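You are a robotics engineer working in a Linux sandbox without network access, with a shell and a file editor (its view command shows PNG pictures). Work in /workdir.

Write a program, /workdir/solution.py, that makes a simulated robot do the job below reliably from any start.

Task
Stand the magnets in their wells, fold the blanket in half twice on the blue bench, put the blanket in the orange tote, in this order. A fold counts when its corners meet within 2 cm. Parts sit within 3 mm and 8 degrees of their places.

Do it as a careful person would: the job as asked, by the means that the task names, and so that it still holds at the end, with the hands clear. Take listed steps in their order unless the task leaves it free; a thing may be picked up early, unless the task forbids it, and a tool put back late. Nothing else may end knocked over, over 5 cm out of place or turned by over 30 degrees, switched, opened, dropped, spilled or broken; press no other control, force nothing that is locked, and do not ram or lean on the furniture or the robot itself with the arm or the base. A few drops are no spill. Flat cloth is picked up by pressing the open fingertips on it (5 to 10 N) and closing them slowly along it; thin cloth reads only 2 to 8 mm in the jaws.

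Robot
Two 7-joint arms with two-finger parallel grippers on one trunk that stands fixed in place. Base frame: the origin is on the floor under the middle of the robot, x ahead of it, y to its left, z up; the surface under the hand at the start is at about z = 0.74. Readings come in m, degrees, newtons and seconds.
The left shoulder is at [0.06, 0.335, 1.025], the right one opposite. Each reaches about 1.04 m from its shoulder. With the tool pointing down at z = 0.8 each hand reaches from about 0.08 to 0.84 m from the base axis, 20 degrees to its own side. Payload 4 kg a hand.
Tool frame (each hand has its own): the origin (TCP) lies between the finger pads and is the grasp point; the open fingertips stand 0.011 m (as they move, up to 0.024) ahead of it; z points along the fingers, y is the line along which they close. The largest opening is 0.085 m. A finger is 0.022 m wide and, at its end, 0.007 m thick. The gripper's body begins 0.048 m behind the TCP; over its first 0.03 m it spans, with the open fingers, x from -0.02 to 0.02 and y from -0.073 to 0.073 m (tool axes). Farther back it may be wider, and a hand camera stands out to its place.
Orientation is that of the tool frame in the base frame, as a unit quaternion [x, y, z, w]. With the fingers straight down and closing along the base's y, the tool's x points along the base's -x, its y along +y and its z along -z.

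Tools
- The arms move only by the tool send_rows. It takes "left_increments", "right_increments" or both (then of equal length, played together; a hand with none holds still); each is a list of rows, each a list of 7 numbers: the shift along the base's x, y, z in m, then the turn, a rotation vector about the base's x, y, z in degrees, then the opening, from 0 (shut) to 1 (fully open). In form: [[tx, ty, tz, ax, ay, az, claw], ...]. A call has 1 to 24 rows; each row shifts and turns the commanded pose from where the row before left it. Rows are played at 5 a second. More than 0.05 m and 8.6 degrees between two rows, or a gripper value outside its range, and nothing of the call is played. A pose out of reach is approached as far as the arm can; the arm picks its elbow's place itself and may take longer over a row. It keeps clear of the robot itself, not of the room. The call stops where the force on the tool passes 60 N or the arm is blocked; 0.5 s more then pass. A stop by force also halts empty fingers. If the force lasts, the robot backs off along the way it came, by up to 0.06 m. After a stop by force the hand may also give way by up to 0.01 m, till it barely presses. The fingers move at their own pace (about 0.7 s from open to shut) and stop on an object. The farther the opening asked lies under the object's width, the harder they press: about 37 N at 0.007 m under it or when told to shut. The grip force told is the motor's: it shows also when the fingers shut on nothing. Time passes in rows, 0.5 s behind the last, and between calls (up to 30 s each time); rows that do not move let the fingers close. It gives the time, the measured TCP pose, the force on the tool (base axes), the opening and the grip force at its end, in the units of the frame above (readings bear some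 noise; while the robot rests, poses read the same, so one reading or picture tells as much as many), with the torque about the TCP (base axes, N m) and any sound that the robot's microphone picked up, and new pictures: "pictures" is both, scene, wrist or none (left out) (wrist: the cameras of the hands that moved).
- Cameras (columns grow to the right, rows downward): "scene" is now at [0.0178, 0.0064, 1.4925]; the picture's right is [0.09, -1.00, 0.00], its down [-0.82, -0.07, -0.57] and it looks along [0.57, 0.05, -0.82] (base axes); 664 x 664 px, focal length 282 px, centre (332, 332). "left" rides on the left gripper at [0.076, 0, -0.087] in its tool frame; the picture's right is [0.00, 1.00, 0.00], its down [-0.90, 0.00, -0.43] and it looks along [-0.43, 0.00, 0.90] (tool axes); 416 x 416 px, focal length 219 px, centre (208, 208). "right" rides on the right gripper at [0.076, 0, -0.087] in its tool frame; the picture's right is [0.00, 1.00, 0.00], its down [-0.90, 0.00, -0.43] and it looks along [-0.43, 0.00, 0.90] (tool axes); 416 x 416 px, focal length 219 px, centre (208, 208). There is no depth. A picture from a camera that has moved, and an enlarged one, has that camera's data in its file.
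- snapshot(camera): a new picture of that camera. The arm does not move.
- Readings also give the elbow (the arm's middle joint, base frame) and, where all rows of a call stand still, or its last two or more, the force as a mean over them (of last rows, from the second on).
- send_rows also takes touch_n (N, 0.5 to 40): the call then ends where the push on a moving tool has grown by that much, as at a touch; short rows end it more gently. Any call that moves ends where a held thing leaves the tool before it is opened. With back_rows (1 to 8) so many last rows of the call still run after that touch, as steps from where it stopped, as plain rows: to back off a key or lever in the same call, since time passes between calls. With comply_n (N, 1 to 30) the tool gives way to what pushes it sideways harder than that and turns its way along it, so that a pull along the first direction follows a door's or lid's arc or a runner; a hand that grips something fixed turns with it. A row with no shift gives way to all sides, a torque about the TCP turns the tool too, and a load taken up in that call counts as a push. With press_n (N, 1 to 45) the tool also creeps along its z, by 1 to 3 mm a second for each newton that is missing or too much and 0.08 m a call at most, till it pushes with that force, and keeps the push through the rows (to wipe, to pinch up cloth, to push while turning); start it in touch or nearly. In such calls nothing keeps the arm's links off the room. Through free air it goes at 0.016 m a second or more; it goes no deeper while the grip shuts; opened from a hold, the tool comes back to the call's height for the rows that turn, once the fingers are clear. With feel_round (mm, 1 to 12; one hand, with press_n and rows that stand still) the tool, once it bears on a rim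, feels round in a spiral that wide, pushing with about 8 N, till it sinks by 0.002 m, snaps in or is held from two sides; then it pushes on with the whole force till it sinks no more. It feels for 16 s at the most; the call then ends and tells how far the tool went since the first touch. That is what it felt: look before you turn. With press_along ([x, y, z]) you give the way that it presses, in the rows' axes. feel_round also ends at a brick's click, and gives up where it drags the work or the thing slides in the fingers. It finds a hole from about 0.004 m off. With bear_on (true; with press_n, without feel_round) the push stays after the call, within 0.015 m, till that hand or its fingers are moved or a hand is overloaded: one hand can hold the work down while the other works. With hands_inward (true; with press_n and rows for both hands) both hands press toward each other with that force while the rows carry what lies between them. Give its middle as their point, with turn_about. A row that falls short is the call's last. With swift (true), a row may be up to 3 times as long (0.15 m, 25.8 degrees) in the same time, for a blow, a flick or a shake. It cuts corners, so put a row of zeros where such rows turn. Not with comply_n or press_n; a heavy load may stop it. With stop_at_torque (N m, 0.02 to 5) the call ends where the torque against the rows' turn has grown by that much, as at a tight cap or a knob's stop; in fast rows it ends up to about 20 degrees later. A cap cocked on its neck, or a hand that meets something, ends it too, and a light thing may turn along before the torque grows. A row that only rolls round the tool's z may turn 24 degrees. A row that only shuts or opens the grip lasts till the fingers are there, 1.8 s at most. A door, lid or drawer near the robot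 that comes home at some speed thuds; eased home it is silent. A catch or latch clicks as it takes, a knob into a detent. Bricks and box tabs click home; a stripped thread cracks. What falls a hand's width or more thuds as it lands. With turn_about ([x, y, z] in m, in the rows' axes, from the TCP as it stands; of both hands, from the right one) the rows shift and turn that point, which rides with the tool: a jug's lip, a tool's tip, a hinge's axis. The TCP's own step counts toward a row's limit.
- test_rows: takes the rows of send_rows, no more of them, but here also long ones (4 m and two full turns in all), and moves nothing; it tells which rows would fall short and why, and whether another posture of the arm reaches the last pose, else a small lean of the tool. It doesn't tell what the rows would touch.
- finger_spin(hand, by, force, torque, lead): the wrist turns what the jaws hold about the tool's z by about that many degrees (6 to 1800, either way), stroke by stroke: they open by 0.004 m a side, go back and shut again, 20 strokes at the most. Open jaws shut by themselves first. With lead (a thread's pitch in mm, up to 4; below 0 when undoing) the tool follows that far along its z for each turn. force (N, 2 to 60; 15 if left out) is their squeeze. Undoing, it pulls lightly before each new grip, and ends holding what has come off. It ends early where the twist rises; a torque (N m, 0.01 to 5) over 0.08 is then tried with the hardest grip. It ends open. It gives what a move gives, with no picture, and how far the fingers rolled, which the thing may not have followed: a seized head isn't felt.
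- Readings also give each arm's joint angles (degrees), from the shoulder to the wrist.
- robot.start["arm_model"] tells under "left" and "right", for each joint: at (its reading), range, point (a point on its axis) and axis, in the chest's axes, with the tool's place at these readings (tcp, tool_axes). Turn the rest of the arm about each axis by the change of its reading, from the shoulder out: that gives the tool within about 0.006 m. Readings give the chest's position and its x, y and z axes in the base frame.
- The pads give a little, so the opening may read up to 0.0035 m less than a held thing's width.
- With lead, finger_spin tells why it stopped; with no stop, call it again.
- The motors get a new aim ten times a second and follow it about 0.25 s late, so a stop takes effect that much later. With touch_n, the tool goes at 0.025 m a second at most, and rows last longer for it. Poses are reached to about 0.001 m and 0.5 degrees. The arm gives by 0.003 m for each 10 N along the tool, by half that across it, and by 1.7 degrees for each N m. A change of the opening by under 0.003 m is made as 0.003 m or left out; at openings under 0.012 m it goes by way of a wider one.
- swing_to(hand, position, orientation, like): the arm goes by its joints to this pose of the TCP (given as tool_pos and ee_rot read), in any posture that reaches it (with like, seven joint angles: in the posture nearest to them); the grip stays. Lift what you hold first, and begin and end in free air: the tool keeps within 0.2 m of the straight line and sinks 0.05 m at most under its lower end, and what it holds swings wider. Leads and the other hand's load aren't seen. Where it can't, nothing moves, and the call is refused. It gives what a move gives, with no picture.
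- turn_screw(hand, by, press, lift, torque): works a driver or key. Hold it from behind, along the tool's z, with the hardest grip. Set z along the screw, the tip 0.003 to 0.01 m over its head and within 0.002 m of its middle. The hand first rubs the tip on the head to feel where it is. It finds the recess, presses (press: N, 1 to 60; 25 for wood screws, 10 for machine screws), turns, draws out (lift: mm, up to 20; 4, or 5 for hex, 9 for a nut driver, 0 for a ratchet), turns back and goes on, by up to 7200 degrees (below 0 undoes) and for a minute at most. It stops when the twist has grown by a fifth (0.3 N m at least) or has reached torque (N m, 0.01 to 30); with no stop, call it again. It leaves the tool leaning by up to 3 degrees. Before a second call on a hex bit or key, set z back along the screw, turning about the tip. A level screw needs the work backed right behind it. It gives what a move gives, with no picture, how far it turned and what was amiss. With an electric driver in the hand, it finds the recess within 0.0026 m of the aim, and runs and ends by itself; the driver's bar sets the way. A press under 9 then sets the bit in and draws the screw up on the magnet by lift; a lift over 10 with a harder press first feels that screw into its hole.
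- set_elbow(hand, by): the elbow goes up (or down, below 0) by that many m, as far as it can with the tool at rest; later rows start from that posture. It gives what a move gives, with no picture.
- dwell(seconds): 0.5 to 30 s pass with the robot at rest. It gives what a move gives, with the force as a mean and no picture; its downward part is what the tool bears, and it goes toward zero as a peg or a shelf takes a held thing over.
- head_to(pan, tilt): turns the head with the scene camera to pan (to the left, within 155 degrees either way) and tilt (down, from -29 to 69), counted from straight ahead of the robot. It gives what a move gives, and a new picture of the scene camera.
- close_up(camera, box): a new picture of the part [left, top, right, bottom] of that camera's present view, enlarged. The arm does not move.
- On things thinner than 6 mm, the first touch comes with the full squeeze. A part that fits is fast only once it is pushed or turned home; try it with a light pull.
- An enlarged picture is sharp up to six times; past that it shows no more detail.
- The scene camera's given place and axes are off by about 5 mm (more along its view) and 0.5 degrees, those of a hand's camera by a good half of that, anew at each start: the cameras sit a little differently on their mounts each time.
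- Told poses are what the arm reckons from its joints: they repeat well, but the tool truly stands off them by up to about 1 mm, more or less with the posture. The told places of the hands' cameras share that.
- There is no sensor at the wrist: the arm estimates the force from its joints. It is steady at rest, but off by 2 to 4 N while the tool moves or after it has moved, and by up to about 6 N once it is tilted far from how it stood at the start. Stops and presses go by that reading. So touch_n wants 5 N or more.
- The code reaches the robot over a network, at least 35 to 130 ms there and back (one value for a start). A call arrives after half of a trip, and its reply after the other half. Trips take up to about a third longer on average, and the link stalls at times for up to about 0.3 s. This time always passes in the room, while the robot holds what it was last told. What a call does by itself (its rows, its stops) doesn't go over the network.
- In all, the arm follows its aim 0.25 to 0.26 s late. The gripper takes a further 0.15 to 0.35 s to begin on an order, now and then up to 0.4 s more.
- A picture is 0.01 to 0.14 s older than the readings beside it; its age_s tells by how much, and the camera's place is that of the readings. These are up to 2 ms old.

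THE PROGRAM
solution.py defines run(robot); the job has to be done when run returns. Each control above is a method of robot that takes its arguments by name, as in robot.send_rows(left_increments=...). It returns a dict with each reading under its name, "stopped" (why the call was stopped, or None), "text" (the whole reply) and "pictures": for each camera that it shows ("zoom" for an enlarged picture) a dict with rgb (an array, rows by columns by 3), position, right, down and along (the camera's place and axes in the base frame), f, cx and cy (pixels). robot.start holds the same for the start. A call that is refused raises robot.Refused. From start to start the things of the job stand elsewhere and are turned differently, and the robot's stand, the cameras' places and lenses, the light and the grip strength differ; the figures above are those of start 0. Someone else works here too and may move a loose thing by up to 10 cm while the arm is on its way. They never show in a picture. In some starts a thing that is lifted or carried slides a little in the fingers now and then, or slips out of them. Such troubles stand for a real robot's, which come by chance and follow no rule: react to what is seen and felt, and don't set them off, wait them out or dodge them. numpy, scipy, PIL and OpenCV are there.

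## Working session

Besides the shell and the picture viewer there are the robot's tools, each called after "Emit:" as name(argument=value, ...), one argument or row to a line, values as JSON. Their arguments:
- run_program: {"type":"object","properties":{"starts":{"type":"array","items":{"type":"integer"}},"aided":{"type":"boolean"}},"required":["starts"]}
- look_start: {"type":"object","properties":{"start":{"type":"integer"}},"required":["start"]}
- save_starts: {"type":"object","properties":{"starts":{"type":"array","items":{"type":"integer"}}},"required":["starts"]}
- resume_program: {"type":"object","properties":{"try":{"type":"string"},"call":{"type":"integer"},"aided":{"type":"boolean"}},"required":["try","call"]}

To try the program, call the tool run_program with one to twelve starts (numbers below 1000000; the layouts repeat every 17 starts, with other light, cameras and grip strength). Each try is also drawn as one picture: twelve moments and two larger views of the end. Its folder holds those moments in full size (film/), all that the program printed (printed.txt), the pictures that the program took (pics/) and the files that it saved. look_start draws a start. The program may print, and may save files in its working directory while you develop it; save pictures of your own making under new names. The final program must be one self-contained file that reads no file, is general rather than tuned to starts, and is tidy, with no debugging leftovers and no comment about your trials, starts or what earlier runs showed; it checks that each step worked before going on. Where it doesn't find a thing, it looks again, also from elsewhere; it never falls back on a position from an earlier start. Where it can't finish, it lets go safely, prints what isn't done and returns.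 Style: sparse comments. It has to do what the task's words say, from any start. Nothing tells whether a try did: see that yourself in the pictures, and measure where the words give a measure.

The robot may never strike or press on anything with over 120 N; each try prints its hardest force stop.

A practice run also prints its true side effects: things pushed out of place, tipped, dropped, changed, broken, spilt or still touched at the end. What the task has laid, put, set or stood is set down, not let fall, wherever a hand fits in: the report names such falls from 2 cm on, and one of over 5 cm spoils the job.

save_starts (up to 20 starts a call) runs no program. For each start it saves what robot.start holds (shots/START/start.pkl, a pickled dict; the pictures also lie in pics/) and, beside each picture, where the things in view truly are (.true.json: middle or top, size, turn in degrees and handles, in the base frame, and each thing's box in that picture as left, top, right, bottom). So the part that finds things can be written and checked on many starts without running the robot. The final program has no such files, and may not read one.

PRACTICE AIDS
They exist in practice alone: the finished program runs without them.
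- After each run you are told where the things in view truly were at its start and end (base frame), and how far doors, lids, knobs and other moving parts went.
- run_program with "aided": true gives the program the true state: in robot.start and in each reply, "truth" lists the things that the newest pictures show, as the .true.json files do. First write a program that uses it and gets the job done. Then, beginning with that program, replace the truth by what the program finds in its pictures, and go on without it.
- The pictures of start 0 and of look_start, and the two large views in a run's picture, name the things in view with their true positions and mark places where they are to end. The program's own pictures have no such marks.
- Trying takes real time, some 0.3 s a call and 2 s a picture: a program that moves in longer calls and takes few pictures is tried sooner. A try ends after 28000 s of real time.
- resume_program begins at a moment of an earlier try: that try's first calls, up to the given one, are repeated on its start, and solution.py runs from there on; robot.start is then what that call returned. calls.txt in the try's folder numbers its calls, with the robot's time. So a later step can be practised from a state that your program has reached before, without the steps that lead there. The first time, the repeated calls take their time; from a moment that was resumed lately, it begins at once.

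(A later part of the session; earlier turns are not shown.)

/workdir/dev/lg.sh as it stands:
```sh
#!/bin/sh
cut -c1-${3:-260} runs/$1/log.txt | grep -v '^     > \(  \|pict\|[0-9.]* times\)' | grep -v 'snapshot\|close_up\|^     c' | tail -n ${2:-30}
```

```bash
cd /workdir; cat dev/magnets.py dev/main.py; dev/lg.sh 090_start90 40
```

```text
# ---------------------------------------------------------------- the magnets

KNOB, KNOB_LEVEL, WELL, WELL_DEPTH, WELL_LEVEL = 0.011, 0.029, 0.017, 0.01, 0.011
CARRY = 0.047
# Grips on a tipped magnet (across the knob, across the base, lengthwise): place along it, turn, opening.
LYING_GRIPS = [(along, turn + flip, opening) for flip in (0, 180)
               for along, turn, opening in ((0.004, 0, 0.04), (-0.023, 0, 0.046), (-0.008, 90, 0.052))]


def knobs(view, level=KNOB_LEVEL):
    return [p for p in view.patches(view.deep_blue(), TOP + level) if 0.55 * KNOB < p.radius < 1.7 * KNOB]


def wells(view):
    red = view.r - (view.g + view.b) / 2
    floors = (view.r > 1.2 * view.g) & (red > 15) & (red > 0.45 * ndimage.maximum_filter(red, 7))
    return [p for p in view.patches(floors, TOP + WELL_LEVEL) if 0.75 * WELL < p.radius < 1.2 * WELL and p.roundness > 0.75]


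def apart(a, b):
    return norm((a - b)[..., :2])


def nearest(patches, point):
    best = min(patches, key=lambda p: apart(p.middle, point), default=None)
    if best is None or apart(best.middle, point) > 0.02:
        raise Setback('a magnet or a well is not where it was seen')
    return best


def lying_way(knob):
    """The way from the stem to the knob of a magnet that lies on its side."""
    spread = knob.points - knob.middle
    along, across = np.linalg.svd(spread, full_matrices=False)[2][:2]
    return along * np.sign((spread @ along) @ (spread @ across) ** 2)


def gripping(point, az, tilt, foot):
    """The pose in which the fingertips hold the knob of a magnet that stands at a point."""
    q = pose(at(point, TOP + foot + KNOB_LEVEL), az, tilt)
    return moved(q, 0.011 * axes(q)[2])


def peering(point, az, tilt):
    """A pose from which the hand's camera looks steeply down on a point, past the fingers."""
    q = pose(at(point, TOP + 0.075), az, np.minimum(tilt, 30))
    x, _, z = axes(q)
    slant = np.radians(np.clip(0, q[..., 4:5] - 20, q[..., 4:5] + 8))
    return moved(q, at(0.111 * z - 0.076 * x, 0) - 0.15 * np.tan(slant) * way(q[..., 3]))


class Magnets:
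    def __init__(self, arms, tote):
        self.arms, self.tote = arms, tote
        self.seats, self.count, self.end = [], 1, 0
        self.others, self.divider, self.blocked = [], 0.0, []

    def loose(self, view):
        """The magnets in view that have not been stood in a well."""
        return [p.middle for p in knobs(view) if self.tote.outside(p.middle) < 0.25
                and all(apart(p.middle, self.tote(*seat)) > 0.02 for seat in self.seats)]

    def survey(self):
        """The loose magnets and the empty wells; the row of wells gets a second look if it is not all accounted for."""
        arms = self.arms
        self.tote, view = survey_tote(arms, self.tote)
        self.end = self.end or min((-1, 1), key=lambda end: view.sample(view.r, self.tote.row(end)).mean())
        row = self.tote.row(self.end)
        close = arms.enlarge(view, row)
        for last in (False, True):
            seen = [p.middle for p in knobs(close, FLOOR + KNOB_LEVEL)]
            seats = [seat for seat in self.seats if any(apart(p, self.tote(*seat)) < 0.015 for p in seen)]
            empty = [p.middle for p in wells(close) if self.tote.outside(p.middle) < -WELL]
            print('survey', len(seats), len(empty), len(self.loose(view)), [round(1000 * min(apart(p, self.tote(*seat)) for p in seen + [UP])) for seat in self.seats])
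            if last or len(seats) == len(self.seats) and len(seats + empty) >= max(self.count, len(seats + self.loose(view))):
                break
            close = arms.overlook(row)
        self.seats, self.count = seats, max(self.count, len(seats + empty))
        return self.loose(view), empty

    def search(self):
        """Looks for loose magnets all round the tote."""
        for ahead, left in ((0.2, 0), (-0.25, 0), (0, -0.25), (0, 0.3), (0.25, -0.2), (0.25, 0.3)):
            view = self.arms.overlook(Frame(self.tote(ahead, left), self.tote.az).box(0.3, 0.3))
            loose = [p for p in self.loose(view) if self.tote.outside(p) > 0]
            if loose:
                return loose
        return []

    def foot(self, magnet):
        return FLOOR * (self.tote.outside(magnet) < 0)

    def effort(self, hand, q):
        idle = OTHER[hand]
        return (strain(hand, q) + straightness(hand, q) + (wrap(q[..., 3] - outward(hand, q)) / 250) ** 2
                + 5 * (clearance({hand: q, idle: self.arms.rest_pose(idle)}) < 0.08))

    def crowding(self, q, opening):
        """A cost for fingers that come down by a wall or another magnet, or where they were blocked before."""
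        tote, (x, y, z) = self.tote, (a[..., None, :] for a in axes(q))
        ahead, side, out, back = np.array(list(itertools.product((-0.011, 0, 0.011), (-1, 1), (0, 0.01), (0, 0.02)))).T[..., None]
        fingers = q[..., None, :3] + ahead * x + side * (np.asarray(opening)[..., None, None] / 2 + out) * y - back * z
        divider = abs(tote.local(fingers)[0] - self.divider) + np.maximum(tote.outside(fingers), 0)
        room = np.min([abs(tote.outside(fingers)), divider, *(apart(fingers, p) - KNOB for p in self.others)], 0).min(-1)
        tried = sum((apart(q, b) < 0.008) & (abs(wrap(2 * (q[..., 3] - b[3]))) < 50) for b in self.blocked)
        return (np.maximum(0.012 - room, 0) / 0.008) ** 2 + 2 * tried

    def plan(self, magnet, well):
        """The hand, its tilt, and its headings at the magnet and at the well."""
        tote, tilts = self.tote, np.arange(-25, 41, 5)
        picks = gripping(magnet, (tote.az + np.arange(0, 360, 15))[:, None], tilts, 0)
        drops = gripping(well, (tote.az + np.arange(0, 360, 90))[:, None], tilts, FLOOR)
        plans = []
        for h in HANDS:
            pick_cost, drop_cost = (self.effort(h, q) + strain(h, peering(p, q[..., 3], tilts))
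                                    for q, p in ((picks, magnet), (drops, well)))
            pick_cost += self.crowding(picks, 0.036)
            drop_cost[1::2] += 0.15
            cost = pick_cost.min(0) + drop_cost.min(0) + (tilts / 45) ** 2
            i = cost.argmin()
            plans.append((cost[i], h, tilts[i], picks[pick_cost[:, i].argmin(), i, 3], drops[drop_cost[:, i].argmin(), i, 3]))
        print('plan', min(plans))
        return min(plans)[1:]

    def calibrate(self, hand):
        for spot in (self.tote(0.1, 0.25), self.tote(0.05), self.tote(0, 0.2), self.tote(0.3, 0.2)):
            if hand not in self.arms.shift:
                self.arms.view_at(hand, easiest(hand, at(spot, TOP + 0.1) - 0.03 * way(outward(hand, spot)), tilts=(0, 70))[0])

    def carry(self, hand, *points, **options):
        self.arms.go(hand, *points, **options)
        if not self.arms.holds(hand):
            raise Setback('the magnet slipped out')

    def grasp(self, hand, q, width=2 * KNOB):
        """Comes down round the magnet and grips it."""
        arms = self.arms
        arms.go(hand, moved(q, 0.045 * UP), moved(q, 0.028 * UP))
        arms.go(hand, q, step=0.005, ease=False, touch_n=8)
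        if arms.tip(hand)[2] > q[2] + 0.011:
            self.blocked.append(q)
            raise Setback('something is in the way of the fingers')
        arms.grip([hand], 0)
        print('miss', q[:3] - arms.tip(hand), arms.gap(hand))
        if not KNOB < arms.gap(hand) < 1.2 * width:
            raise Setback('missed the magnet')

    def lower(self, hand, q):
        """Comes down toward a pose until the magnet bears on something; gives the height that is left."""
        self.carry(hand, moved(q, -0.008 * UP), step=0.0025, ease=False, touch_n=7)
        return self.arms.tip(hand)[2] - q[2]

    def bring(self, hand, q, up=0.02):
        """Carries the magnet over the tote's rim, and down to just above a pose."""
        here = self.arms.pose(hand)
        z = max(here[2], q[2] + CARRY - FLOOR)
        self.carry(hand, moved(here, (z - here[2]) * UP), moved(q, (z - q[2]) * UP), step=0.035)
        self.carry(hand, moved(q, up * UP), step=0.005, ease=False, touch_n=8)

    def set_upright(self, hand, view, magnet):
        """Lays a tipped magnet out on the tote's floor, where there is room to turn it onto its base."""
        arms, foot = self.arms, self.foot(magnet)
        knob = nearest(knobs(view, foot + KNOB), magnet)
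        axis = lying_way(knob)
        along, turns, openings = np.array(LYING_GRIPS).T[..., None, None]
        tilts, ways = np.arange(0, 31, 10)[:, None], self.tote.az + np.arange(0, 360, 15)
        spots = self.tote(0, 0, FLOOR) + 0.06 * way(ways)
        start = pose(at(knob.middle + along[..., None] * axis, TOP + foot + 0.004), heading(axis) + turns, tilts)
        start[..., 2] += KNOB * np.sin(np.radians(tilts))
        rest = pose(spots + along[..., None] * way(ways), ways + turns, tilts)
        rest[..., 2] = start[..., 2] - foot + FLOOR
        under, over = pose(spots + 0.006 * UP, ways, -25), pose(spots + 0.03 * UP, ways, 55)
        cost = sum(self.effort(hand, q) for q in (start, rest, under, over)) + (tilts / 30) ** 2
        cost += 3 * self.crowding(start, openings) + 80 * openings
        i, j, k = np.unravel_index(cost.argmin(), cost.shape)
        print('upright', cost.min(), i, knob.middle, axis, start[i, j, 0], rest[i, j, k])
        opening = openings[i].item()
        arms.claw[hand] = opening / STROKE
        self.grasp(hand, start[i, j, 0], opening - 0.012)
        self.bring(hand, rest[i, j, k], 0.008)
        self.lower(hand, rest[i, j, k])
        arms.grip([hand], opening)
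        arms.rise(hand, z=TOP + 0.06)
        arms.claw[hand] = 0.04 / STROKE
        knob = nearest(knobs(arms.view_from(hand, peering(spots[k], ways[k], 0), rest=2), FLOOR + KNOB), spots[k])
        axis = lying_way(knob)
        self.grasp(hand, pose(at(knob.middle + 0.002 * axis, under[k, 2]), heading(axis), -25))
        self.carry(hand, moved(arms.pose(hand), 0.022 * UP), moved(over[k], 0.014 * UP))
        self.lower(hand, over[k])
        arms.grip([hand], 0.045)

    def insert(self, hand, q):
        """Lowers the held magnet into a well, trying round the aim if it lands on the rim."""
        self.bring(hand, q, WELL_DEPTH + 0.005)
        for offset in (np.zeros(3), *0.0017 * way(q[3] + np.array([0, 180, 60, 240, 120, 300]))):
            if offset.any():
                self.carry(hand, moved(self.arms.pose(hand), 0.004 * UP), moved(q, offset + (WELL_DEPTH + 0.005) * UP))
            height = self.lower(hand, moved(q, offset))
            print('height', height, q[:3] - self.arms.tip(hand))
            if height < 0.7 * WELL_DEPTH:
                return
        raise Setback('the magnet did not go into its well')

    def move(self, magnet, well):
        """Looks closely at the well and at the magnet, and brings the one into the other."""
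        arms, foot = self.arms, self.foot(magnet)
        hand, tilt, pick_az, drop_az = self.plan(magnet, well)
        self.calibrate(hand)
        arms.reach({hand: moved(peering(well, drop_az, tilt), 0.04 * UP)})
        arms.claw[hand] = (0.031 if foot else 0.036) / STROKE
        grip = None
        try:
            if well is not magnet:
                well = nearest(wells(arms.view_from(hand, peering(well, drop_az, tilt), rest=2)), well).middle
            view = arms.view_from(hand, peering(magnet, pick_az, tilt), rest=2)
            knob = nearest(knobs(view, foot + KNOB_LEVEL), magnet)
            print('knob', knob.middle, knob.radius, knob.roundness, 'well', well)
            if knob.roundness < 0.84:
                return self.set_upright(hand, view, knob.middle)
            q = gripping(knob.middle, pick_az, tilt, foot)
            self.grasp(hand, q)
            grip = arms.pose(hand)
            ahead = (q - grip)[:3] @ way(pick_az)
            if well is magnet:
                grip = pose(self.tote(0, 0, grip[2] - TOP), pick_az, tilt)
                raise Setback('a magnet covers the last well')
            self.insert(hand, gripping(well - ahead * way(drop_az), drop_az, tilt, FLOOR + grip[2] - q[2]))
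            self.seats.append(self.tote.local(well))
        except Setback as setback:
            print('setback', setback)
            if arms.holds(hand):
                grip = pose(self.tote(0, 0, 0.03), *arms.pose(hand)[3:]) if grip is None else grip
                self.bring(hand, grip, 0.012)
                self.lower(hand, moved(grip, -0.015 * UP))
        finally:
            arms.grip([hand], max(0.031, arms.gap(hand)))
            arms.rise(hand, z=TOP + 0.08)

    def stand(self):
        """Stands magnets in the wells until all are full."""
        for _ in range(20):
            loose, empty = self.survey()
            empty = empty or [p for p in loose if self.tote.outside(p) < 0]
            if len(self.seats) >= self.count and not empty:
                return
            loose = loose or self.search()
            if not loose or not empty:
                break
            magnet = min(loose, key=self.tote.outside)
            self.others = [p for p in loose if p is not magnet] + [self.tote(*seat) for seat in self.seats]
            self.divider = self.tote.divider(self.tote.local(empty[0])[0])
            with contextlib.suppress(Setback):
                self.move(magnet, max(empty, key=lambda p: apart(p, magnet)))
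        raise Setback('not every well has its magnet')

    def check(self):
        self.survey()
        if len(self.seats) < self.count:
            raise Setback('a magnet has left its well')

    def bed(self):
        """Where along the tote the middle of its large compartment lies."""
        wells = np.mean(self.seats, 0)[0]
        return (self.tote.divider(wells) - math.copysign(self.tote.length / 2, wells)) / 2


# ---------------------------------------------------------------- the job

def clear_off(arms):
    """Opens both hands and takes them away from the work."""
    for hand in HANDS:
        with contextlib.suppress(Setback):
            arms.rise(hand, z=TOP + 0.1)
    with contextlib.suppress(Setback):
        arms.reach({})


def run(robot):
    arms = Arms(robot)
    undone = 'the magnets, the folds and the blanket in the tote'
    try:
        for hand in HANDS:
            arms.swing(hand, arms.rest_pose(hand))
        for hand in HANDS:
            arms.look(hand)
        magnets = Magnets(arms, sight_tote(arms))
        magnets.stand()
        print('STAGE magnets', arms.now['time'])
        undone = 'the folds and the blanket in the tote'
        Blanket(arms, survey_bench(arms, magnets.tote), magnets.bed()).fold_and_store()
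        undone = 'the magnets'
        magnets.check()
    except Setback as setback:
        print(f'Not done: {undone}; {setback}.')
    clear_off(arms)
## miss [-0.0007 -0.0003 -0.0003] 0.0221
[54] send_rows carry<bring<insert<move<stand t=114.9 real=140  | r [ 0.4216 -0.3051  0.806 ] F[0.3, -0.9, -0.6] gap 0.0221 g25.8 q[  1  32  -3 109   1  49  -4]
[55] send_rows carry<bring<insert<move<stand t=116.7 real=143  | r [ 0.4213 -0.3055  0.7769] F[-1.0, -0.8, -1.0] gap 0.0221 g26.0 q[  1  36  -2 111   1  44  -4]
[56] send_rows carry<lower<insert<move<stand t=119.0 real=146  | r [ 0.4219 -0.3057  0.7624] F[1.3, 0.4, -0.1] gap 0.0221 g25.4 q[  1  37  -2 111   1  41  -4]
     > stopped in row 9 (right hand): the force on the tool changed by as much as was asked; the commanded pose now lies on the row's line, as far along as the tool got
## height -2.6174817239432713e-05 [-0.0001  0.0004  0.    ]
[57] send_rows grip<move<stand t=120.2 real=147  | r [ 0.4219 -0.3058  0.7624] F[1.5, 0.5, -0.6] gap 0.0313 g0.1 q[  1  37  -2 111   1  41  -4]
## room 0.5104619357515604
[58] send_rows rise<move<stand t=121.8 real=149  | r [ 0.4222 -0.3059  0.8198] F[1.5, -0.1, -0.9] gap 0.0313 g0.1 q[  1  31  -3 109   1  50  -4]
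[59] send_rows reach<view_at<overlook<survey_tote<survey t=124.7 real=153 right | r [ 0.5399 -0.2854  1.1319] F[0.2, 0.2, -1.3] gap 0.0853 g0.1 q[-10  12 -10  76  -9  78  40]
## tote [ 0.5714 -0.2609  0.74  ] 0.1301768720149976 0.34371596574783325 0.22838586568832397 True
## survey 4 1 1 [5, 1, 1, 0]
## plan (1.064173005972536, 'right', 30, 0.1301768720149976, 270.130176872015)
[61] send_rows reach<move<stand t=129.8 real=160  | r [ 0.4239 -0.3126  0.8558] F[0.4, 1.0, -1.1] gap 0.0853 g0.0 q[  40   30   19  112   22   53 -128]
[62] send_rows view_from<move<stand t=131.5 real=162 right | r [ 0.4232 -0.3127  0.8147] F[-2.0, -0.1, -0.8] gap 0.0364 g0.1 q[  40   36   19  114   22   47 -131]
[63] send_rows view_from<move<stand t=135.6 real=168 right | r [ 0.8504 -0.3839  0.8154] F[-0.3, -0.8, -1.4] gap 0.0364 g0.0 q[-20  62 -37  62  47  38 -22]
## knob [ 0.8886 -0.3878  0.769 ] 0.011153143631556563 0.9746359574151893 well [ 0.4237 -0.3495  0.751 ]
[64] send_rows grasp<move<stand t=137.2 real=169  | r [ 0.8934 -0.3883  0.7864] F[0.0, -0.1, -1.0] gap 0.0364 g0.1 q[-17  70 -38  48  46  42 -16]
[65] send_rows grasp<move<stand t=139.1 real=172  | r [ 0.8941 -0.387   0.7591] F[-0.1, 0.4, -0.1] gap 0.0364 g0.1 q[-17  72 -36  48  46  40 -17]
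[66] send_rows grip<grasp<move<stand t=140.5 real=173  | r [ 0.8941 -0.3879  0.7594] F[-0.7, 0.5, -0.9] gap 0.0218 g26.0 q[-17  72 -36  48  46  39 -18]
## miss [0.     0.0001 0.0001] 0.0218
[67] send_rows carry<bring<insert<move<stand t=144.7 real=179  | r [ 0.4235 -0.3554  0.8071] F[0.9, -0.2, -2.6] gap 0.0218 g25.6 q[  39   36   26  118   22   40 -125]
[68] send_rows carry<bring<insert<move<stand t=146.5 real=182  | r [ 0.4234 -0.3543  0.7775] F[0.5, -0.2, 0.5] gap 0.0218 g26.0 q[  39   40   25  118   21   36 -126]
[69] send_rows carry<lower<insert<move<stand t=148.9 real=185  | r [ 0.4235 -0.3547  0.7636] F[-0.6, 0.6, 0.6] gap 0.0218 g25.6 q[  39   43   26  118   21   34 -127]
     > stopped in row 9 (right hand): the force on the tool changed by as much as was asked; the commanded pose now lies on the row's line, as far along as the tool got
## height 0.00014973432810594378 [ 0.0002 -0.0003 -0.0001]
[70] send_rows grip<move<stand t=150.1 real=188  | r [ 0.425  -0.3544  0.7637] F[2.3, -0.3, 0.2] gap 0.0309 g0.1 q[  39   43   26  118   21   34 -127]
## room 0.4005084765295991
[71] send_rows rise<move<stand t=151.8 real=190  | r [ 0.423  -0.3552  0.8198] F[-0.1, -1.2, -0.9] gap 0.0313 g0.1 q[  40   35   27  117   21   42 -124]
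[72] send_rows reach<view_at<overlook<survey_tote<survey t=156.7 real=195 right | r [ 0.5406 -0.2855  1.1323] F[0.2, 1.2, -0.3] gap 0.0847 g0.1 q[ -7  12  -5  76 -10  78  41]
## tote [ 0.5724 -0.2612  0.74  ] 0.03364915028214277 0.34070640802383423 0.2283978909254074 False
[73] send_rows reach<view_at<overlook<survey_tote<survey t=157.6 real=197 right | r [ 0.5405 -0.2859  1.166 ] F[-0.1, 0.1, -1.8] gap 0.0847 g0.1 q[ -7  12  -5  69 -10  85  39]
## tote [ 0.5721 -0.261   0.74  ] -0.018447875976564276 0.34163227677345276 0.22814743220806122 False
[74] send_rows reach<view_at<overlook<survey_tote<survey t=158.5 real=199 right | r [ 0.5411 -0.2865  1.2018] F[0.4, 0.4, -0.3] gap 0.0847 g0.0 q[ -6  14  -5  61 -10  92  39]
## tote [ 0.5884 -0.261   0.74  ] 0.034421913325784814 0.3083995580673218 0.22729873657226562 True
## survey 0 0 5 [22, 19, 18, 18, 18]
[76] send_rows reach<view_at<overlook<survey<stand t=161.5 real=203 right | r [ 0.3854 -0.2747  0.9061] F[-0.2, -0.8, -1.1] gap 0.0847 g0.1 q[  4  12  -6 117   1  51   0]
## survey 0 0 5 [23, 19, 19, 18, 18]
## Not done: the magnets, the folds and the blanket in the tote; not every well has its magnet.
[77] send_rows reach<clear_off t=164.3 real=206  | r [ 0.5243 -0.5231  1.0606] F[0.0, -0.6, -0.9] gap 0.0847 g0.0 q[-15   8  10  97  -3  50   3]
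```

```bash
cd /workdir; cat dev/room.py; ls runs/090_start90/pics | tail -8
```

```text
# ---------------------------------------------------------------- the tote and the bench

RIM, FLOOR = 0.032, 0.004


class Tote(Frame):
    """The tote's middle and long axis, as one view shows them."""

    def __init__(self, view, az):
        orange = view.orange()
        ring = next(iter(rings(ndimage.binary_dilation(orange, iterations=3))), None)
        if ring is None:
            raise Setback('the tote is not in view')
        ring = cv2.convexHull(np.concatenate(rings(orange & filled(ring, orange))))[:, 0]
        rim = view.ground(ring, TOP + RIM)
        centre, size, turn = cv2.minAreaRect(rim[:, :2].astype(np.float32))
        self.width, self.length = sorted(size)
        if not 0.12 < self.width < self.length < 0.6:
            raise Setback('the tote is not in view')
        turn += 90 * (size[0] < size[1])
        super().__init__(np.r_[centre, TOP], az + wrap(2 * (turn - az)) / 2)
        fullness = cv2.contourArea(rim[:, :2].astype(np.float32)) / (self.width * self.length)
        self.whole = view.shows(rim, 3).all() and ring[:, 1].max() < 0.81 * len(view.rgb) and fullness > 0.93

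    def outside(self, points):
        """How far points lie outside the rim."""
        ahead, left = self.local(points)
        return np.maximum(abs(ahead) - self.length / 2, abs(left) - self.width / 2)

    def row(self, end):
        """Points on the strip across one end of the tote."""
        return self.shifted(end * (self.length / 2 - 0.03), RIM / 2).box(0.05, self.width)

    def divider(self, wells):
        """Where along the tote the wall behind the row of wells stands, given where that is."""
        return 2 * wells - math.copysign(self.length / 2, wells)


def sight_tote(arms):
    """The tote as the scene camera shows it."""
    view = arms.look('scene')
    pan = float(heading(view.axes[2]))
    for turn in (35, -35, 70, -70, 0):
        try:
            return Tote(view, pan)
        except Setback:
            view = arms.look('scene', arms.call('head_to', pan=pan + turn, tilt=50))
    raise Setback('the tote was not found')


def survey_tote(arms, tote):
    """The tote and a view of it from above."""
    for margin in (0.07, 0.12, 0.18, 0.12):
        view = arms.overlook(tote.shifted(0, RIM).box(tote.length + margin, tote.width + margin))
        try:
            tote = Tote(view, tote.az)
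        except Setback:
            arms.reach({})
            tote = sight_tote(arms)
            continue
        print('tote', tote.origin, tote.az, tote.length, tote.width, tote.whole)
        if tote.whole:
            return tote, view
    raise Setback('got no clear view of the tote')


class Bench:
    """A map of the blue bench: its near edge, the blanket's place, and the room round that."""
    CELL, RADIUS = 0.005, 0.9

    def __init__(self, views, centre, tote):
        self.tote = tote
        self.cells = cells = grid(at(centre, TOP), self.RADIUS, self.CELL)
        blue = ndimage.binary_opening(np.any([v.sample(v.pale_blue(), cells) > 0.5 for v in views], 0), iterations=2)
        if not blue.any():
            raise Setback('the bench is not in view')
        ring = rings(ndimage.binary_closing(blue, iterations=4))[0]
        hull = filled(cv2.convexHull(ring), blue)
        yellow = np.any([v.sample(v.yellow(), cells) > 0.5 for v in views], 0) & hull & ~blue
        heap = next(iter(rings(ndimage.binary_opening(yellow, iterations=2))), None)
        if heap is None:
            raise Setback('the blanket is not in view')
        heap = filled(heap, blue)
        self.heap = cells[heap].mean(0)
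        free = (blue | ndimage.binary_dilation(heap, iterations=4)) & hull
        free = ~ndimage.binary_opening(~free, iterations=2, border_value=1) | (tote.outside(cells) < 0.03) & hull
        self.space = self.CELL * (ndimage.distance_transform_edt(free) - ndimage.distance_transform_edt(~free) - 2)
        self.clutter = self.CELL * ndimage.distance_transform_edt(~ndimage.binary_opening(hull & ~free, iterations=3))
        self.front = self.near_edge(ring)
        self.ahead = self.front.ahead
        self.depth = self.front.local(cells[hull])[0].max()
        spots = cells[::3, ::3].reshape(-1, 3)
        self.spots = spots[(self.room(spots) > 0.012) & (norm(spots - self.heap) < 0.55)]
        self.middle = self.spots[self.room(self.spots).argmax()]

    def near_edge(self, ring):
        rim = self.cells[ring[:, 1], ring[:, 0]]
        corners = cv2.approxPolyDP(cv2.convexHull(ring), 3, True)[:, 0]
        corners = self.cells[corners[:, 1], corners[:, 0]]
        sides = [line(a, b) for a, b in zip(corners, np.roll(corners, 1, 0))]
        sides = [Frame(f.origin, f.az + 180 * (f.local(self.heap)[0] < 0)) for f in sides]
        f = max(sides, key=lambda f: (f.origin @ f.ahead > 0) * (abs(f.local(rim)[0]) < 0.015).sum())
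        ahead, left = f.local(rim[abs(f.local(rim)[0]) < 0.02])
        slope, offset = np.polyfit(left, ahead, 1)
        return Frame(f(offset + 2 * self.CELL), wrap(f.az - math.degrees(slope)))

    def read(self, field, points):
        index = (points[..., :2] - self.cells[0, 0, :2]) / self.CELL
        values = ndimage.map_coordinates(field, index.reshape(-1, 2).T, order=1, mode='nearest')
        return values.reshape(index.shape[:-1])

    def room(self, points):
        """How far points lie from anything that is not free bench."""
        return np.minimum(self.read(self.space, points), self.tote.outside(points))

    def crowding(self, points):
        """A cost for cloth that is drawn along close by the tote or other things."""
        return (np.maximum(0.07 - np.minimum(self.read(self.clutter, points), self.tote.outside(points)), 0).max(0) / 0.025) ** 2

    def headroom(self, centres, radii):
        """How far some balls keep from what stands on the bench and from the wall behind it."""
        outside = self.tote.outside(centres)
        floor = np.where(abs(outside) < 0.7 * radii + 0.004, RIM + 0.004, (outside < 0) * 0.008)
        wall = self.depth - 0.05 - self.front.local(centres)[0]
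        floor = np.where(self.read(self.clutter, centres) < radii + 0.01, np.where(wall < 0.22, 0.3, 0.13), floor)
        return (np.minimum(centres[..., 2] - TOP - floor, wall) - radii).min(-1)

    def edge(self, margin):
        """Frames along the near edge that have free bench to both sides."""
        along = self.front.local(self.heap)[1] + np.arange(-0.5, 0.5, 0.01)[:, None]
        room = np.min([self.room(self.front(a, along + s * margin)) for a in (0.04, 0.14, 0.24) for s in (-1, 0, 1)], 0)
        along = along[room >= min(room.max(), 0.004)]
        return Frame(self.front(0, along), np.full(len(along), self.front.az))


def line(left, right):
    return Frame((left + right) / 2, heading(left - right) - 90)


def survey_bench(arms, tote):
    """Maps the bench from the head and both hands; the head turns for more views if need be."""
    reply = arms.reach({}, pictures='both')
    views = [arms.look(camera, reply) for camera in ('scene', *HANDS)]
    for turn in (35, -35, 0):
        with contextlib.suppress(Setback):
            bench = Bench(views, arms.focus, tote)
            arms.focus = bench.middle
            return bench
        views.append(arms.look('scene', arms.call('head_to', pan=float(heading(tote.origin)) + turn, tilt=50)))
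    raise Setback('the blanket was not found on the blue bench')
095_right.json
095_right.png
096_right.json
096_right.png
097_zoom.json
097_zoom.png
098_right.json
098_right.png
```

```bash
cd /workdir; cat dev/core.py
```

```text
"""Stand the magnets in their wells, fold the blanket twice, and lay it in the tote."""
import collections
import contextlib
import itertools
import math

import cv2
import numpy as np
from scipy import ndimage, optimize
from scipy.spatial.transform import Rotation

HANDS = ('left', 'right')
SIDE = {'left': 1, 'right': -1}
OTHER = {'left': 'right', 'right': 'left'}
UP = np.array([0.0, 0.0, 1.0])

SHOULDER = {h: np.array([0.06, 0.335 * SIDE[h], 1.025]) for h in HANDS}
UPPER_ARM, FOREARM, WRIST_TO_TIP = 0.421, 0.314, 0.333
TIP = 0.024
STROKE = 0.085
TOP = 0.74
BENCH_TINT = np.array([0.75, 0.91, 1.0])


class Setback(Exception):
    """A step did not work out."""


# ---------------------------------------------------------------- geometry
# A pose is [x, y, z, heading, tilt, bank]: the place of the shut fingertips, the way the hand's
# camera faces, and how far the fingers point from straight down to that way and to its right.

def norm(v):
    return np.linalg.norm(v, axis=-1)


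def unit(v):
    return v / norm(v)[..., None]


def way(degrees):
    a = np.radians(degrees)
    return np.stack([np.cos(a), np.sin(a), np.zeros_like(a)], -1)


def heading(v):
    return np.degrees(np.arctan2(v[..., 1], v[..., 0]))


def wrap(degrees):
    return (degrees + 180) % 360 - 180


def at(p, z):
    q = np.array(p, float)
    q[..., 2] = z
    return q


class Frame:
    """A place and a way on the bench top; several at once if they are arrays."""

    def __init__(self, origin, az):
        self.origin, self.az = origin, np.asarray(az, float)
        self.ahead, self.left = way(az), way(az + 90)

    def __call__(self, ahead, left=0.0, up=0.0):
        return self.origin + ahead * self.ahead + left * self.left + up * UP

    def __getitem__(self, index):
        return Frame(self.origin[index], self.az[index])

    def shifted(self, ahead, up=0.0):
        return Frame(self(ahead, 0, up), self.az)

    def turned(self, by):
        return Frame(self.origin, self.az + by)

    def box(self, length, width):
        return np.array([self(a * length / 2, s * width / 2) for a in (-1, -0.5, 0, 0.5, 1) for s in (-1, -0.5, 0, 0.5, 1)])

    def local(self, points):
        d = points[..., :3] - self.origin
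        return d @ self.ahead, d @ self.left


def grid(centre, radius, cell):
    ticks = np.arange(-radius, radius, cell)
    return centre + np.stack([*np.meshgrid(ticks, ticks, indexing='ij'), np.zeros((len(ticks),) * 2)], -1)


def pose(p, az, tilt, bank=0):
    p = np.asarray(p, float)
    return np.stack(np.broadcast_arrays(p[..., 0], p[..., 1], p[..., 2], az, tilt, bank), -1)


def moved(q, by):
    return q + np.concatenate([by, np.zeros_like(by)], -1)


def axes(q):
    t, b = np.radians(q[..., 4:5]), np.radians(q[..., 5:6])
    f, down = way(q[..., 3]), way(q[..., 3] - 90) * np.sin(b) - UP * np.cos(b)
    x, z = f * np.cos(t) - down * np.sin(t), f * np.sin(t) + down * np.cos(t)
    return x, np.cross(z, x), z


def rolled(q, degrees):
    """The pose turned about the line of its fingers."""
    x, y, z = axes(q)
    y = y * math.cos(math.radians(degrees)) + x * math.sin(math.radians(degrees))
    return posed(q[..., :3], np.cross(y, z), y, z)


def posed(p, x, y, z):
    az = wrap(heading(y) + 90)
    tilt = np.arctan2((z * way(az)).sum(-1), (x * way(az)).sum(-1))
    return pose(p, az, np.degrees(tilt), np.degrees(np.arcsin(y[..., 2])))


def rotation(q):
    return Rotation.from_matrix(np.stack(axes(q), -1))


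def outward(hand, p):
    return heading(p[..., :3] - SHOULDER[hand])


def joints(hand, q):
    """Wrist and raised elbow for a pose."""
    wrist = q[..., :3] - WRIST_TO_TIP * axes(q)[2]
    span = norm(wrist - SHOULDER[hand])[..., None]
    along = (wrist - SHOULDER[hand]) / span
    foot = np.clip((UPPER_ARM ** 2 - FOREARM ** 2 + span ** 2) / (2 * span), 0, UPPER_ARM)
    lift = unit(UP - along[..., 2:] * along)
    return wrist, SHOULDER[hand] + foot * along + np.sqrt(UPPER_ARM ** 2 - foot ** 2) * lift


def posture(hand, q):
    """Rough joint angles for a pose, with the elbow up."""
    wrist, elbow = joints(hand, q)
    az = outward(hand, wrist)
    upper, fore, tool = (math.degrees(math.atan2(v @ way(az), v[2])) % 360
                         for v in (elbow - SHOULDER[hand], wrist - elbow, axes(q)[2]))
    roll = SIDE[hand] * (az - heading(axes(q)[1]) - 90)
    return [float(wrap(a)) for a in (-SIDE[hand] * az, upper, 0, fore - upper, 0, max(wrap(tool - fore), 10), roll)]


def strain(hand, q):
    """0 where the arm is at ease, 1 near the end of a joint's range."""
    wrist, elbow = joints(hand, q)
    span = norm(wrist - SHOULDER[hand])
    bend = np.degrees(np.arccos(np.clip((unit(wrist - elbow) * axes(q)[2]).sum(-1), -1, 1)))
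    turn = np.abs(wrap(q[..., 3] - outward(hand, wrist)))
    lead = ((elbow - SHOULDER[hand]) * way(outward(hand, wrist))).sum(-1)
    parts = [(span - 0.63) / 0.09, (span - 0.7) / 0.01, (0.36 - span) / 0.09, (0.3 - span) / 0.02,
             (bend - 85) / 40, (bend - 108) / 5, (turn - 100) / 50, (0.06 - lead) / 0.08]
    return sum(np.maximum(p, 0) ** 2 for p in parts)


def straightness(hand, q):
    """Grows as the wrist nears its straight posture, where it may flip over."""
    wrist, elbow = joints(hand, q)
    out = way(outward(hand, wrist))
    fore, tool = (np.degrees(np.arctan2((v * out).sum(-1), -v[..., 2])) for v in (wrist - elbow, axes(q)[2]))
    return (np.maximum(20 - (fore - tool), 0) / 50) ** 2


def choices(hand, p, az=None, tilt=25, tilts=(0, 40), swing=0, roll=0):
    """Poses at each point p round the wished heading and tilt, and their costs."""
    p = np.asarray(p, float)
    az = outward(hand, p) if az is None else np.broadcast_to(az, p.shape[:-1])
    grid = np.meshgrid(np.arange(-swing, swing + 1, 15), np.arange(tilts[0], tilts[1] + 1, 10 if roll else 5),
                       np.arange(-roll, roll + 1, 15))
    turns, leans, rolls = (a.ravel() for a in grid)
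    q = pose(p[..., None, :], az[..., None] + turns, leans, rolls)
    return q, strain(hand, q) + straightness(hand, q) + (turns / 150) ** 2 + ((leans - tilt) / 80) ** 2 + (rolls / 45) ** 2


def pick(poses, index):
    return np.take_along_axis(poses, index[..., None, None], -2)[..., 0, :]


def easiest(hand, p, *wishes, **freedom):
    """The least strained of the choices, and its cost."""
    q, cost = choices(hand, p, *wishes, **freedom)
    return pick(q, cost.argmin(-1)), cost.min(-1)


def resting(hand, focus):
    """A pose out of the way of work at a point."""
    p = SHOULDER[hand] + 0.5 * way(outward(hand, focus) + SIDE[hand] * 40)
    return pose(at(p, 1.06), outward(hand, p), 25)


def screened(across, down):
    """How far bearings from a hand's camera lie outside its picture, and how far behind its open fingers."""
    outside = np.maximum(np.maximum(abs(across), -down) - 0.87, down - 0.56)
    return np.maximum(outside, 0), np.clip(np.minimum(down - 0.1, abs(across) - 0.28), 0, 0.1)


def sightings(hand, points):
    """Poses from which the hand's camera shows some points closely and steeply, and their costs."""
    centre = points.mean(0)
    ups, backs, turns, leans = (a.ravel() for a in np.meshgrid(
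        np.arange(0.15, 0.47, 0.035), np.arange(-0.04, 0.29, 0.04), np.arange(-45, 46, 15), np.arange(0, 61, 6)))
    az = outward(hand, centre) + turns
    q = pose(centre + ups[:, None] * UP - backs[:, None] * way(az), az, leans)
    x, y, z = axes(q)
    rays = points[:, None] - (q[:, :3] + 0.076 * x - 0.111 * z)
    depth, across, down = ((rays * axis).sum(-1) for axis in (0.9 * z - 0.43 * x, y, -0.9 * x - 0.43 * z))
    outside, shaded = screened(across / np.maximum(depth, 0.01), down / np.maximum(depth, 0.01))
    blur = (rays ** 2).sum(-1) / -rays[..., 2]
    return q, (strain(hand, q) + straightness(hand, q) + (turns / 120) ** 2
               + 30 * outside.max(0) + 8 * shaded.max(0) + 20 * shaded.mean(0) + 3 * blur.max(0))


def in_reach(hand, q):
    """The pose, drawn back toward the shoulder if it is too far out."""
    wrist = joints(hand, q)[0]
    return moved(q, -max(norm(wrist - SHOULDER[hand]) - 0.7, 0) * way(outward(hand, wrist)))


HAND_BALLS = np.array([  # tool x, tool y, distance behind the tips, radius
    [0, 0, 0.02, 0.022], [0, 0.04, 0.075, 0.03], [0, -0.04, 0.075, 0.03], [0, 0, 0.13, 0.045],
    [0.076, 0, 0.125, 0.03], [0.06, 0, 0.175, 0.045], [0, 0, 0.2, 0.045], [0, 0, 0.27, 0.045], [0, 0, 0.333, 0.055]])
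RADII = np.r_[HAND_BALLS[:, 3], np.full(7, 0.055)]


def balls(hand, q):
    x, y, z = (a[..., None, :] for a in axes(q))
    wrist, elbow = (a[..., None, :] for a in joints(hand, q))
    s = np.array([0.25, 0.5, 0.75, 1.0])[:, None]
    b = HAND_BALLS
    return np.concatenate([q[..., None, :3] + b[:, :1] * x + b[:, 1:2] * y - b[:, 2:3] * z,
                           wrist + s * (elbow - wrist), elbow + s[:3] * (SHOULDER[hand] - elbow)], -2)


def clearance(poses):
    """Free space between the two arms."""
    a, b = (balls(h, poses[h]) for h in HANDS)
    squares = (a * a).sum(-1)[..., :, None] + (b * b).sum(-1)[..., None, :] - 2 * a @ b.swapaxes(-1, -2)
    return (np.sqrt(abs(squares)) - (RADII[:, None] + RADII)).min((-1, -2))


# ---------------------------------------------------------------- pictures

Patch = collections.namedtuple('Patch', 'middle radius roundness points')


def rings(mask):
    """The outlines of a mask's patches as (column, row), largest first."""
    found = cv2.findContours(mask.astype(np.uint8), cv2.RETR_EXTERNAL, cv2.CHAIN_APPROX_NONE)[0]
    return [ring[:, 0] for ring in sorted(found, key=cv2.contourArea, reverse=True)]


def filled(ring, like):
    return cv2.fillPoly(np.zeros(like.shape, np.uint8), [ring], 1) > 0


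class View:
    def __init__(self, picture, gain=1.0, shift=(0, 0, 0), camera=None):
        self.rgb, self.camera = np.asarray(picture['rgb']), camera
        self.axes = np.array([picture['right'], picture['down'], picture['along']], float)
        self.place = np.asarray(picture['position'], float) + shift @ self.axes
        self.f = picture['f']
        self.centre = np.array([picture['cx'], picture['cy']]) - 0.5
        soft = cv2.GaussianBlur(self.rgb.astype(np.float32), (0, 0), 0.8) * gain + 2
        self.r, self.g, self.b = np.moveaxis(soft, -1, 0)

    def pixel(self, points):
        d = (points - self.place) @ self.axes.T
        return self.centre + self.f * d[..., :2] / np.maximum(d[..., 2:], 1e-3)

    def shows(self, points, border=6):
        px = self.pixel(points)
        return ((px > border) & (px < self.rgb.shape[0] - border)).all(-1)

    def unscreened(self, points):
        """Whether a hand's camera sees points past the fingers."""
        across, down = np.moveaxis((self.pixel(points) - self.centre) / self.f, -1, 0)
        return sum(screened(across, down)) < 0.03

    def ray(self, pixels):
        d = (np.asarray(pixels, float) - self.centre) / self.f
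        return d @ self.axes[:2] + self.axes[2]

    def ground(self, pixels, z=TOP):
        ray = self.ray(pixels)
        return self.place + ray * (z - self.place[2]) / np.minimum(ray[..., 2:], -0.05)

    def sample(self, image, points, outside=0.0):
        px = self.pixel(points)
        return ndimage.map_coordinates(image.astype(np.float32), [px[..., 1], px[..., 0]], order=1, cval=outside)

    def yellow(self):
        return (self.b < 0.8 * self.g) & (self.g > 0.73 * self.r) & (self.g < 0.99 * self.r) & (self.r > 35)

    def orange(self):
        return (self.g < 0.7 * self.r) & (self.b < 0.9 * self.g) & (self.r > 60)

    def pale_blue(self):
        tinted = (self.r < 0.84 * self.b) & (self.g > 0.83 * self.b) & (self.g < 0.99 * self.b) & (self.g > 65)
        return tinted & (self.g > 0.68 * np.median(self.g[tinted])) if tinted.any() else tinted

    def deep_blue(self):
        glare = np.clip((self.b - 170) / 60, 0, 1)
        return (self.r < (0.6 + 0.2 * glare) * self.b) & (self.g < (0.78 + 0.07 * glare) * self.b) & (self.b > 45)

    def patches(self, mask, z):
        """The patches of a mask, laid onto a level."""
        labels, _ = ndimage.label(mask)
        for pixels in ndimage.value_indices(labels, ignore_value=0).values():
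            points = self.ground(np.stack(pixels[::-1], -1), z)
            areas = ((points - self.place) @ self.axes[2]) ** 3 / (self.f ** 2 * (self.place[2] - z))
            middle = np.average(points, 0, areas)
            radius = math.sqrt(abs(areas.sum()) / math.pi)
            yield Patch(middle, radius, radius / max(norm(points - middle).max(), radius), points)

    def white_balance(self):
        """Gains that give the bench, the bluest wide surface, its true tint."""
        lit = np.stack([self.r, self.g, self.b], -1)[(self.g > 60) & (self.b < 250)]
        tint = lit[:, 0] / lit[:, 2]
        gain = BENCH_TINT / np.median(lit[tint < 1.08 * np.percentile(tint, 4)], 0)
        return gain / gain[1]

    def mount_error(self, tcp, turn, gap):
        """How far the camera sits off its told place, from the open fingers' outline; None if that is not clear."""
        pads = tcp + turn.apply([[x, s * gap / 2, z] for s in (-1, 1)
                                 for x, z in ((0.011, 0.011), (-0.011, 0.011), (-0.011, -0.02))])
        px = self.pixel(pads).reshape(2, 3, 2)
        rows = np.arange(int(px[0, 0, 1]) + 14, int(px[0, 1, 1]) + 26)
        edges = []
        for (column, _), s in zip(px[:, 1], (-1, 1)):
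            columns = int(column) + s * np.arange(-14, 28)
            strip = self.rgb[rows[:, None], columns].sum(-1).astype(float)
            level = (strip[:, :4].mean(1) + np.percentile(strip, 15, axis=1)) / 2
            first = np.maximum((strip < level[:, None]).argmax(1), 1)
            light, dark = (strip[np.arange(len(rows)), first + k] for k in (-1, 0))
            edges.append(columns[first] - s * (level - dark) / np.maximum(light - dark, 1))

        def misfit(shift):
            outline = self.pixel(pads - shift @ self.axes).reshape(2, 3, 2)
            return np.concatenate([np.interp(rows, p[:, 1], p[:, 0]) - e for p, e in zip(outline, edges)])

        fit = optimize.least_squares(misfit, np.zeros(3), x_scale=0.001, loss='cauchy', f_scale=0.5)
        return fit.x if np.percentile(abs(fit.fun), 90) < 0.8 else None


# ---------------------------------------------------------------- motion

class Arms:
    def __init__(self, robot):
        self.robot = robot
        self.now = robot.start
        self.claw = {h: 1.0 for h in HANDS}
        self.gain, self.shift = {}, {}
        scene = View(robot.start['pictures']['scene'])
        self.focus = scene.ground(scene.centre)

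    def call(self, name, **arguments):
        try:
            reply = getattr(self.robot, name)(**arguments)
        except self.robot.Refused as refusal:
            raise Setback(f'{name} was refused: {refusal}') from refusal
        if 'left_tool_pos' in reply:
            self.now = reply
        return reply

    def look(self, camera, reply=None):
        """A camera's view, from a reply if it holds one; the camera is calibrated as soon as a view allows it."""
        if not reply or camera not in reply['pictures']:
            reply = self.call('snapshot', camera=camera)
        picture = reply['pictures'][camera]
        if camera not in self.gain:
            self.gain[camera] = View(picture).white_balance()
        if camera in HANDS and camera not in self.shift and reply is self.now and self.gap(camera) > STROKE - 0.0005:
            shift = View(picture).mount_error(self.now[camera + '_tool_pos'], self.turned(camera), self.gap(camera))
            print('shift', camera, shift, self.gain[camera])
            if shift is not None:
                self.shift[camera] = shift
        return View(picture, self.gain[camera], self.shift.get(camera, (0, 0, 0)), camera)

    def enlarge(self, view, points):
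        """The part of the camera's present view that shows some points."""
        px, size = view.pixel(points), len(view.rgb)
        half = np.clip(np.ptp(px, axis=0).max() / 2, size / 12, size / 4)
        middle = np.clip((px.min(0) + px.max(0)) / 2, half, size - half)
        reply = self.call('close_up', camera=view.camera, box=[int(a) for a in (*(middle - half), *(middle + half))])
        return View(reply['pictures']['zoom'], self.gain[view.camera], self.shift.get(view.camera, (0, 0, 0)))

    def gap(self, hand):
        return self.now[hand + '_finger_gap']

    def holds(self, hand):
        return self.claw[hand] == 0 and self.gap(hand) > 0.001

    def turned(self, hand):
        return Rotation.from_quat(self.now[hand + '_ee_rot'])

    def tip(self, hand):
        return np.array(self.now[hand + '_tool_pos']) + self.turned(hand).apply([0, 0, TIP])

    def pose(self, hand):
        return posed(self.tip(hand), *self.turned(hand).as_matrix().T)

    def play(self, rows, pictures='none', **options):
        count = len(next(iter(rows.values())))
        for i in range(0, count, 24):
            part = {h + '_increments': np.asarray(r[i:i + 24], float).tolist() for h, r in rows.items()}
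            reply = self.call('send_rows', pictures=pictures if i + 24 >= count else 'none', **part, **options)
            if reply['stopped']:
                break
        return reply

    def route(self, ways, step=0.045, ease=False):
        """Poses of both hands, row by row, along the given waypoints."""
        knots = {}
        for h, points in ways.items():
            k = np.array([self.pose(h), *points])
            out = outward(h, k)
            k[:, 3] = out + wrap(k[:, 3] - out)
            knots[h] = k
        legs = [np.diff(k, axis=0) for k in knots.values()]
        length = np.max([np.maximum(norm(d[:, :3]) / step, norm(d[:, 3:]) / 7.5) for d in legs], 0)
        marks = np.r_[0, np.cumsum(length + 1e-6)]
        pace = np.ones(math.ceil(marks[-1]))
        if ease and len(pace) > 1:
            pace = np.r_[0.25, 0.6, pace[1:], 0.6, 0.25]
        times = np.r_[0, np.cumsum(pace)] / pace.sum() * marks[-1]
        return {h: np.stack([np.interp(times, marks, k[:, i]) for i in range(6)], 1) for h, k in knots.items()}

    def room(self, track):
        """Free space between the arms at each row of a route."""
        return clearance({h: track.get(h, self.pose(h)) for h in HANDS})

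    def glide(self, ways, step=0.045, rest=0, ease=True, pictures='none', openings=None, close=False, **options):
        """Moves the hands together through their waypoints, and checks that they got there.

        Their openings change to the given ones on the way; `close` is for hands that work side by side.
        """
        track = self.route(ways, step, ease)
        room = self.room(track)
        if close:
            print('room', room.min())
        if room[1:].min() < min(-0.06 * close, room[0] - 0.003):
            raise Setback('the arms would meet')
        rows = {}
        for h, q in track.items():
            turn = Rotation.concatenate([self.turned(h), rotation(q[1:])])
            place = q[:, :3] - turn.apply([0, 0, TIP])
            steps = np.c_[np.diff(place, axis=0), (turn[1:] * turn[:-1].inv()).as_rotvec(degrees=True)]
            steps[:, 3:] /= np.maximum(norm(steps[:, 3:]) / 8.5, 1)[:, None]
            before, self.claw[h] = self.claw[h], (openings or {}).get(h, self.claw[h] * STROKE) / STROKE
            rows[h] = np.r_[np.c_[steps, np.linspace(before, self.claw[h], len(q))[1:]], np.tile([0] * 6 + [self.claw[h]], (rest, 1))]
        reply = self.play(rows, pictures, **options)
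        if not options and any(norm(self.tip(h) - q[-1, :3]) > 0.02 for h, q in track.items()):
            raise Setback('a hand did not get to its place')
        return reply

    def go(self, hand, *points, **options):
        return self.glide({hand: points}, **options)

    def view_from(self, hand, *points, rest=0):
        return self.look(hand, self.go(hand, *points, rest=rest, pictures='wrist'))

    def swing(self, hand, q):
        """Goes by the joints, to a posture with the elbow up and the wrist mid-range; partly by rows if there is no such way."""
        turn = rotation(q)
        for _ in range(3):
            with contextlib.suppress(Setback):
                self.call('swing_to', hand=hand, position=(q[:3] - turn.apply([0, 0, TIP])).tolist(),
                          orientation=turn.as_quat().tolist(), like=posture(hand, q))
                break
            track = self.route({hand: [q]})[hand]
            self.go(hand, track[len(track) // 2])
        if norm(self.tip(hand) - q[:3]) > 0.02:
            self.go(hand, q)

    def at_ease(self, hand):
        angles = self.now[hand + '_joint angles']
        sag = norm(self.now[hand + '_elbow'] - joints(hand, self.pose(hand))[1])
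        return sag < 0.12 and angles[5] > 0 and max(abs(angles[2]), abs(angles[4])) < 80

    def grip(self, hands, opening):
        for h in hands:
            self.claw[h] = min(opening / STROKE, 1.0)
        self.play({h: [[0] * 6 + [self.claw[h]]] for h in hands})

    def rest_pose(self, hand):
        return resting(hand, self.focus)

    def rise(self, *hands, z=0.88):
        low = {h: [in_reach(h, at(self.pose(h), z))] for h in hands if self.tip(h)[2] < z - 0.01}
        if low:
            self.glide(low, close=True)

    def withdraw(self, hand):
        """One hand opens and goes to its rest."""
        if self.claw[hand] < 1:
            self.grip([hand], STROKE)
        self.rise(hand, z=0.92)
        if not self.at_ease(hand):
            self.swing(hand, self.rest_pose(hand))
        elif norm(self.tip(hand) - self.rest_pose(hand)[:3]) > 0.01:
            self.go(hand, self.rest_pose(hand))

    def tight(self, goals):
        """Whether the arms would come close on their direct ways."""
        room = self.room(self.route({h: [goals[h]] for h in HANDS}))
        return room.min() < min(0.04, room[0] - 0.005, room[-1] - 0.005)

    def first(self, goals):
        """The hand that should lead if the two go to their goals one after the other."""
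        return max(HANDS, key=lambda h: self.room(self.route(
            {h: [goals[h]] * 2, OTHER[h]: [self.pose(OTHER[h]), goals[OTHER[h]]]})).clip(max=0.05).min())

    def reach(self, goals, pictures='none'):
        """Takes the open hands to their poses or else their rests; by way of these if they are in each other's way."""
        for h in HANDS:
            self.claw[h] = 1.0
        rests = {h: self.rest_pose(h) for h in HANDS}
        goals = rests | goals
        cramped = [h for h in HANDS if not self.at_ease(h)]
        if cramped or self.tight(goals):
            self.rise(*HANDS)
            leader = self.first(rests)
            for h in (leader, OTHER[leader]):
                (self.swing if h in cramped else self.go)(h, rests[h])
        if self.tight(goals):
            leader = self.first(goals)
            self.go(leader, goals[leader])
        moving = [h for h in HANDS if norm(self.tip(h) - goals[h][:3]) > 0.005 or self.gap(h) < STROKE - 0.003
                  or (self.turned(h).inv() * rotation(goals[h])).magnitude() > 0.03]
        return self.glide({h: [goals[h]] for h in moving or HANDS}, pictures=pictures)

    def view_at(self, hand, q):
        return self.look(hand, self.reach({hand: q}, 'wrist'))

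    def overlook(self, points):
        """A view of some points from above, by the hand that gets it more easily."""
        options = []
        for h in HANDS:
            q, cost = sightings(h, points)
            q, cost = q[cost.argsort()[:200]], np.sort(cost)[:200]
            cost += 5 * (clearance({h: q, OTHER[h]: self.rest_pose(OTHER[h])}) < 0.06)
            options.append((cost.min(), h, q[cost.argmin()]))
        self.rise(*HANDS, z=TOP + 0.08)
        return self.view_at(*min(options)[1:])


def nearer(point):
    """The hand that gets to a point more easily."""
    return min(HANDS, key=lambda h: easiest(h, point, tilts=(0, 40 + 100 * (point[2] - TOP)))[1]
               + 0.2 * norm(point - SHOULDER[h]))
```

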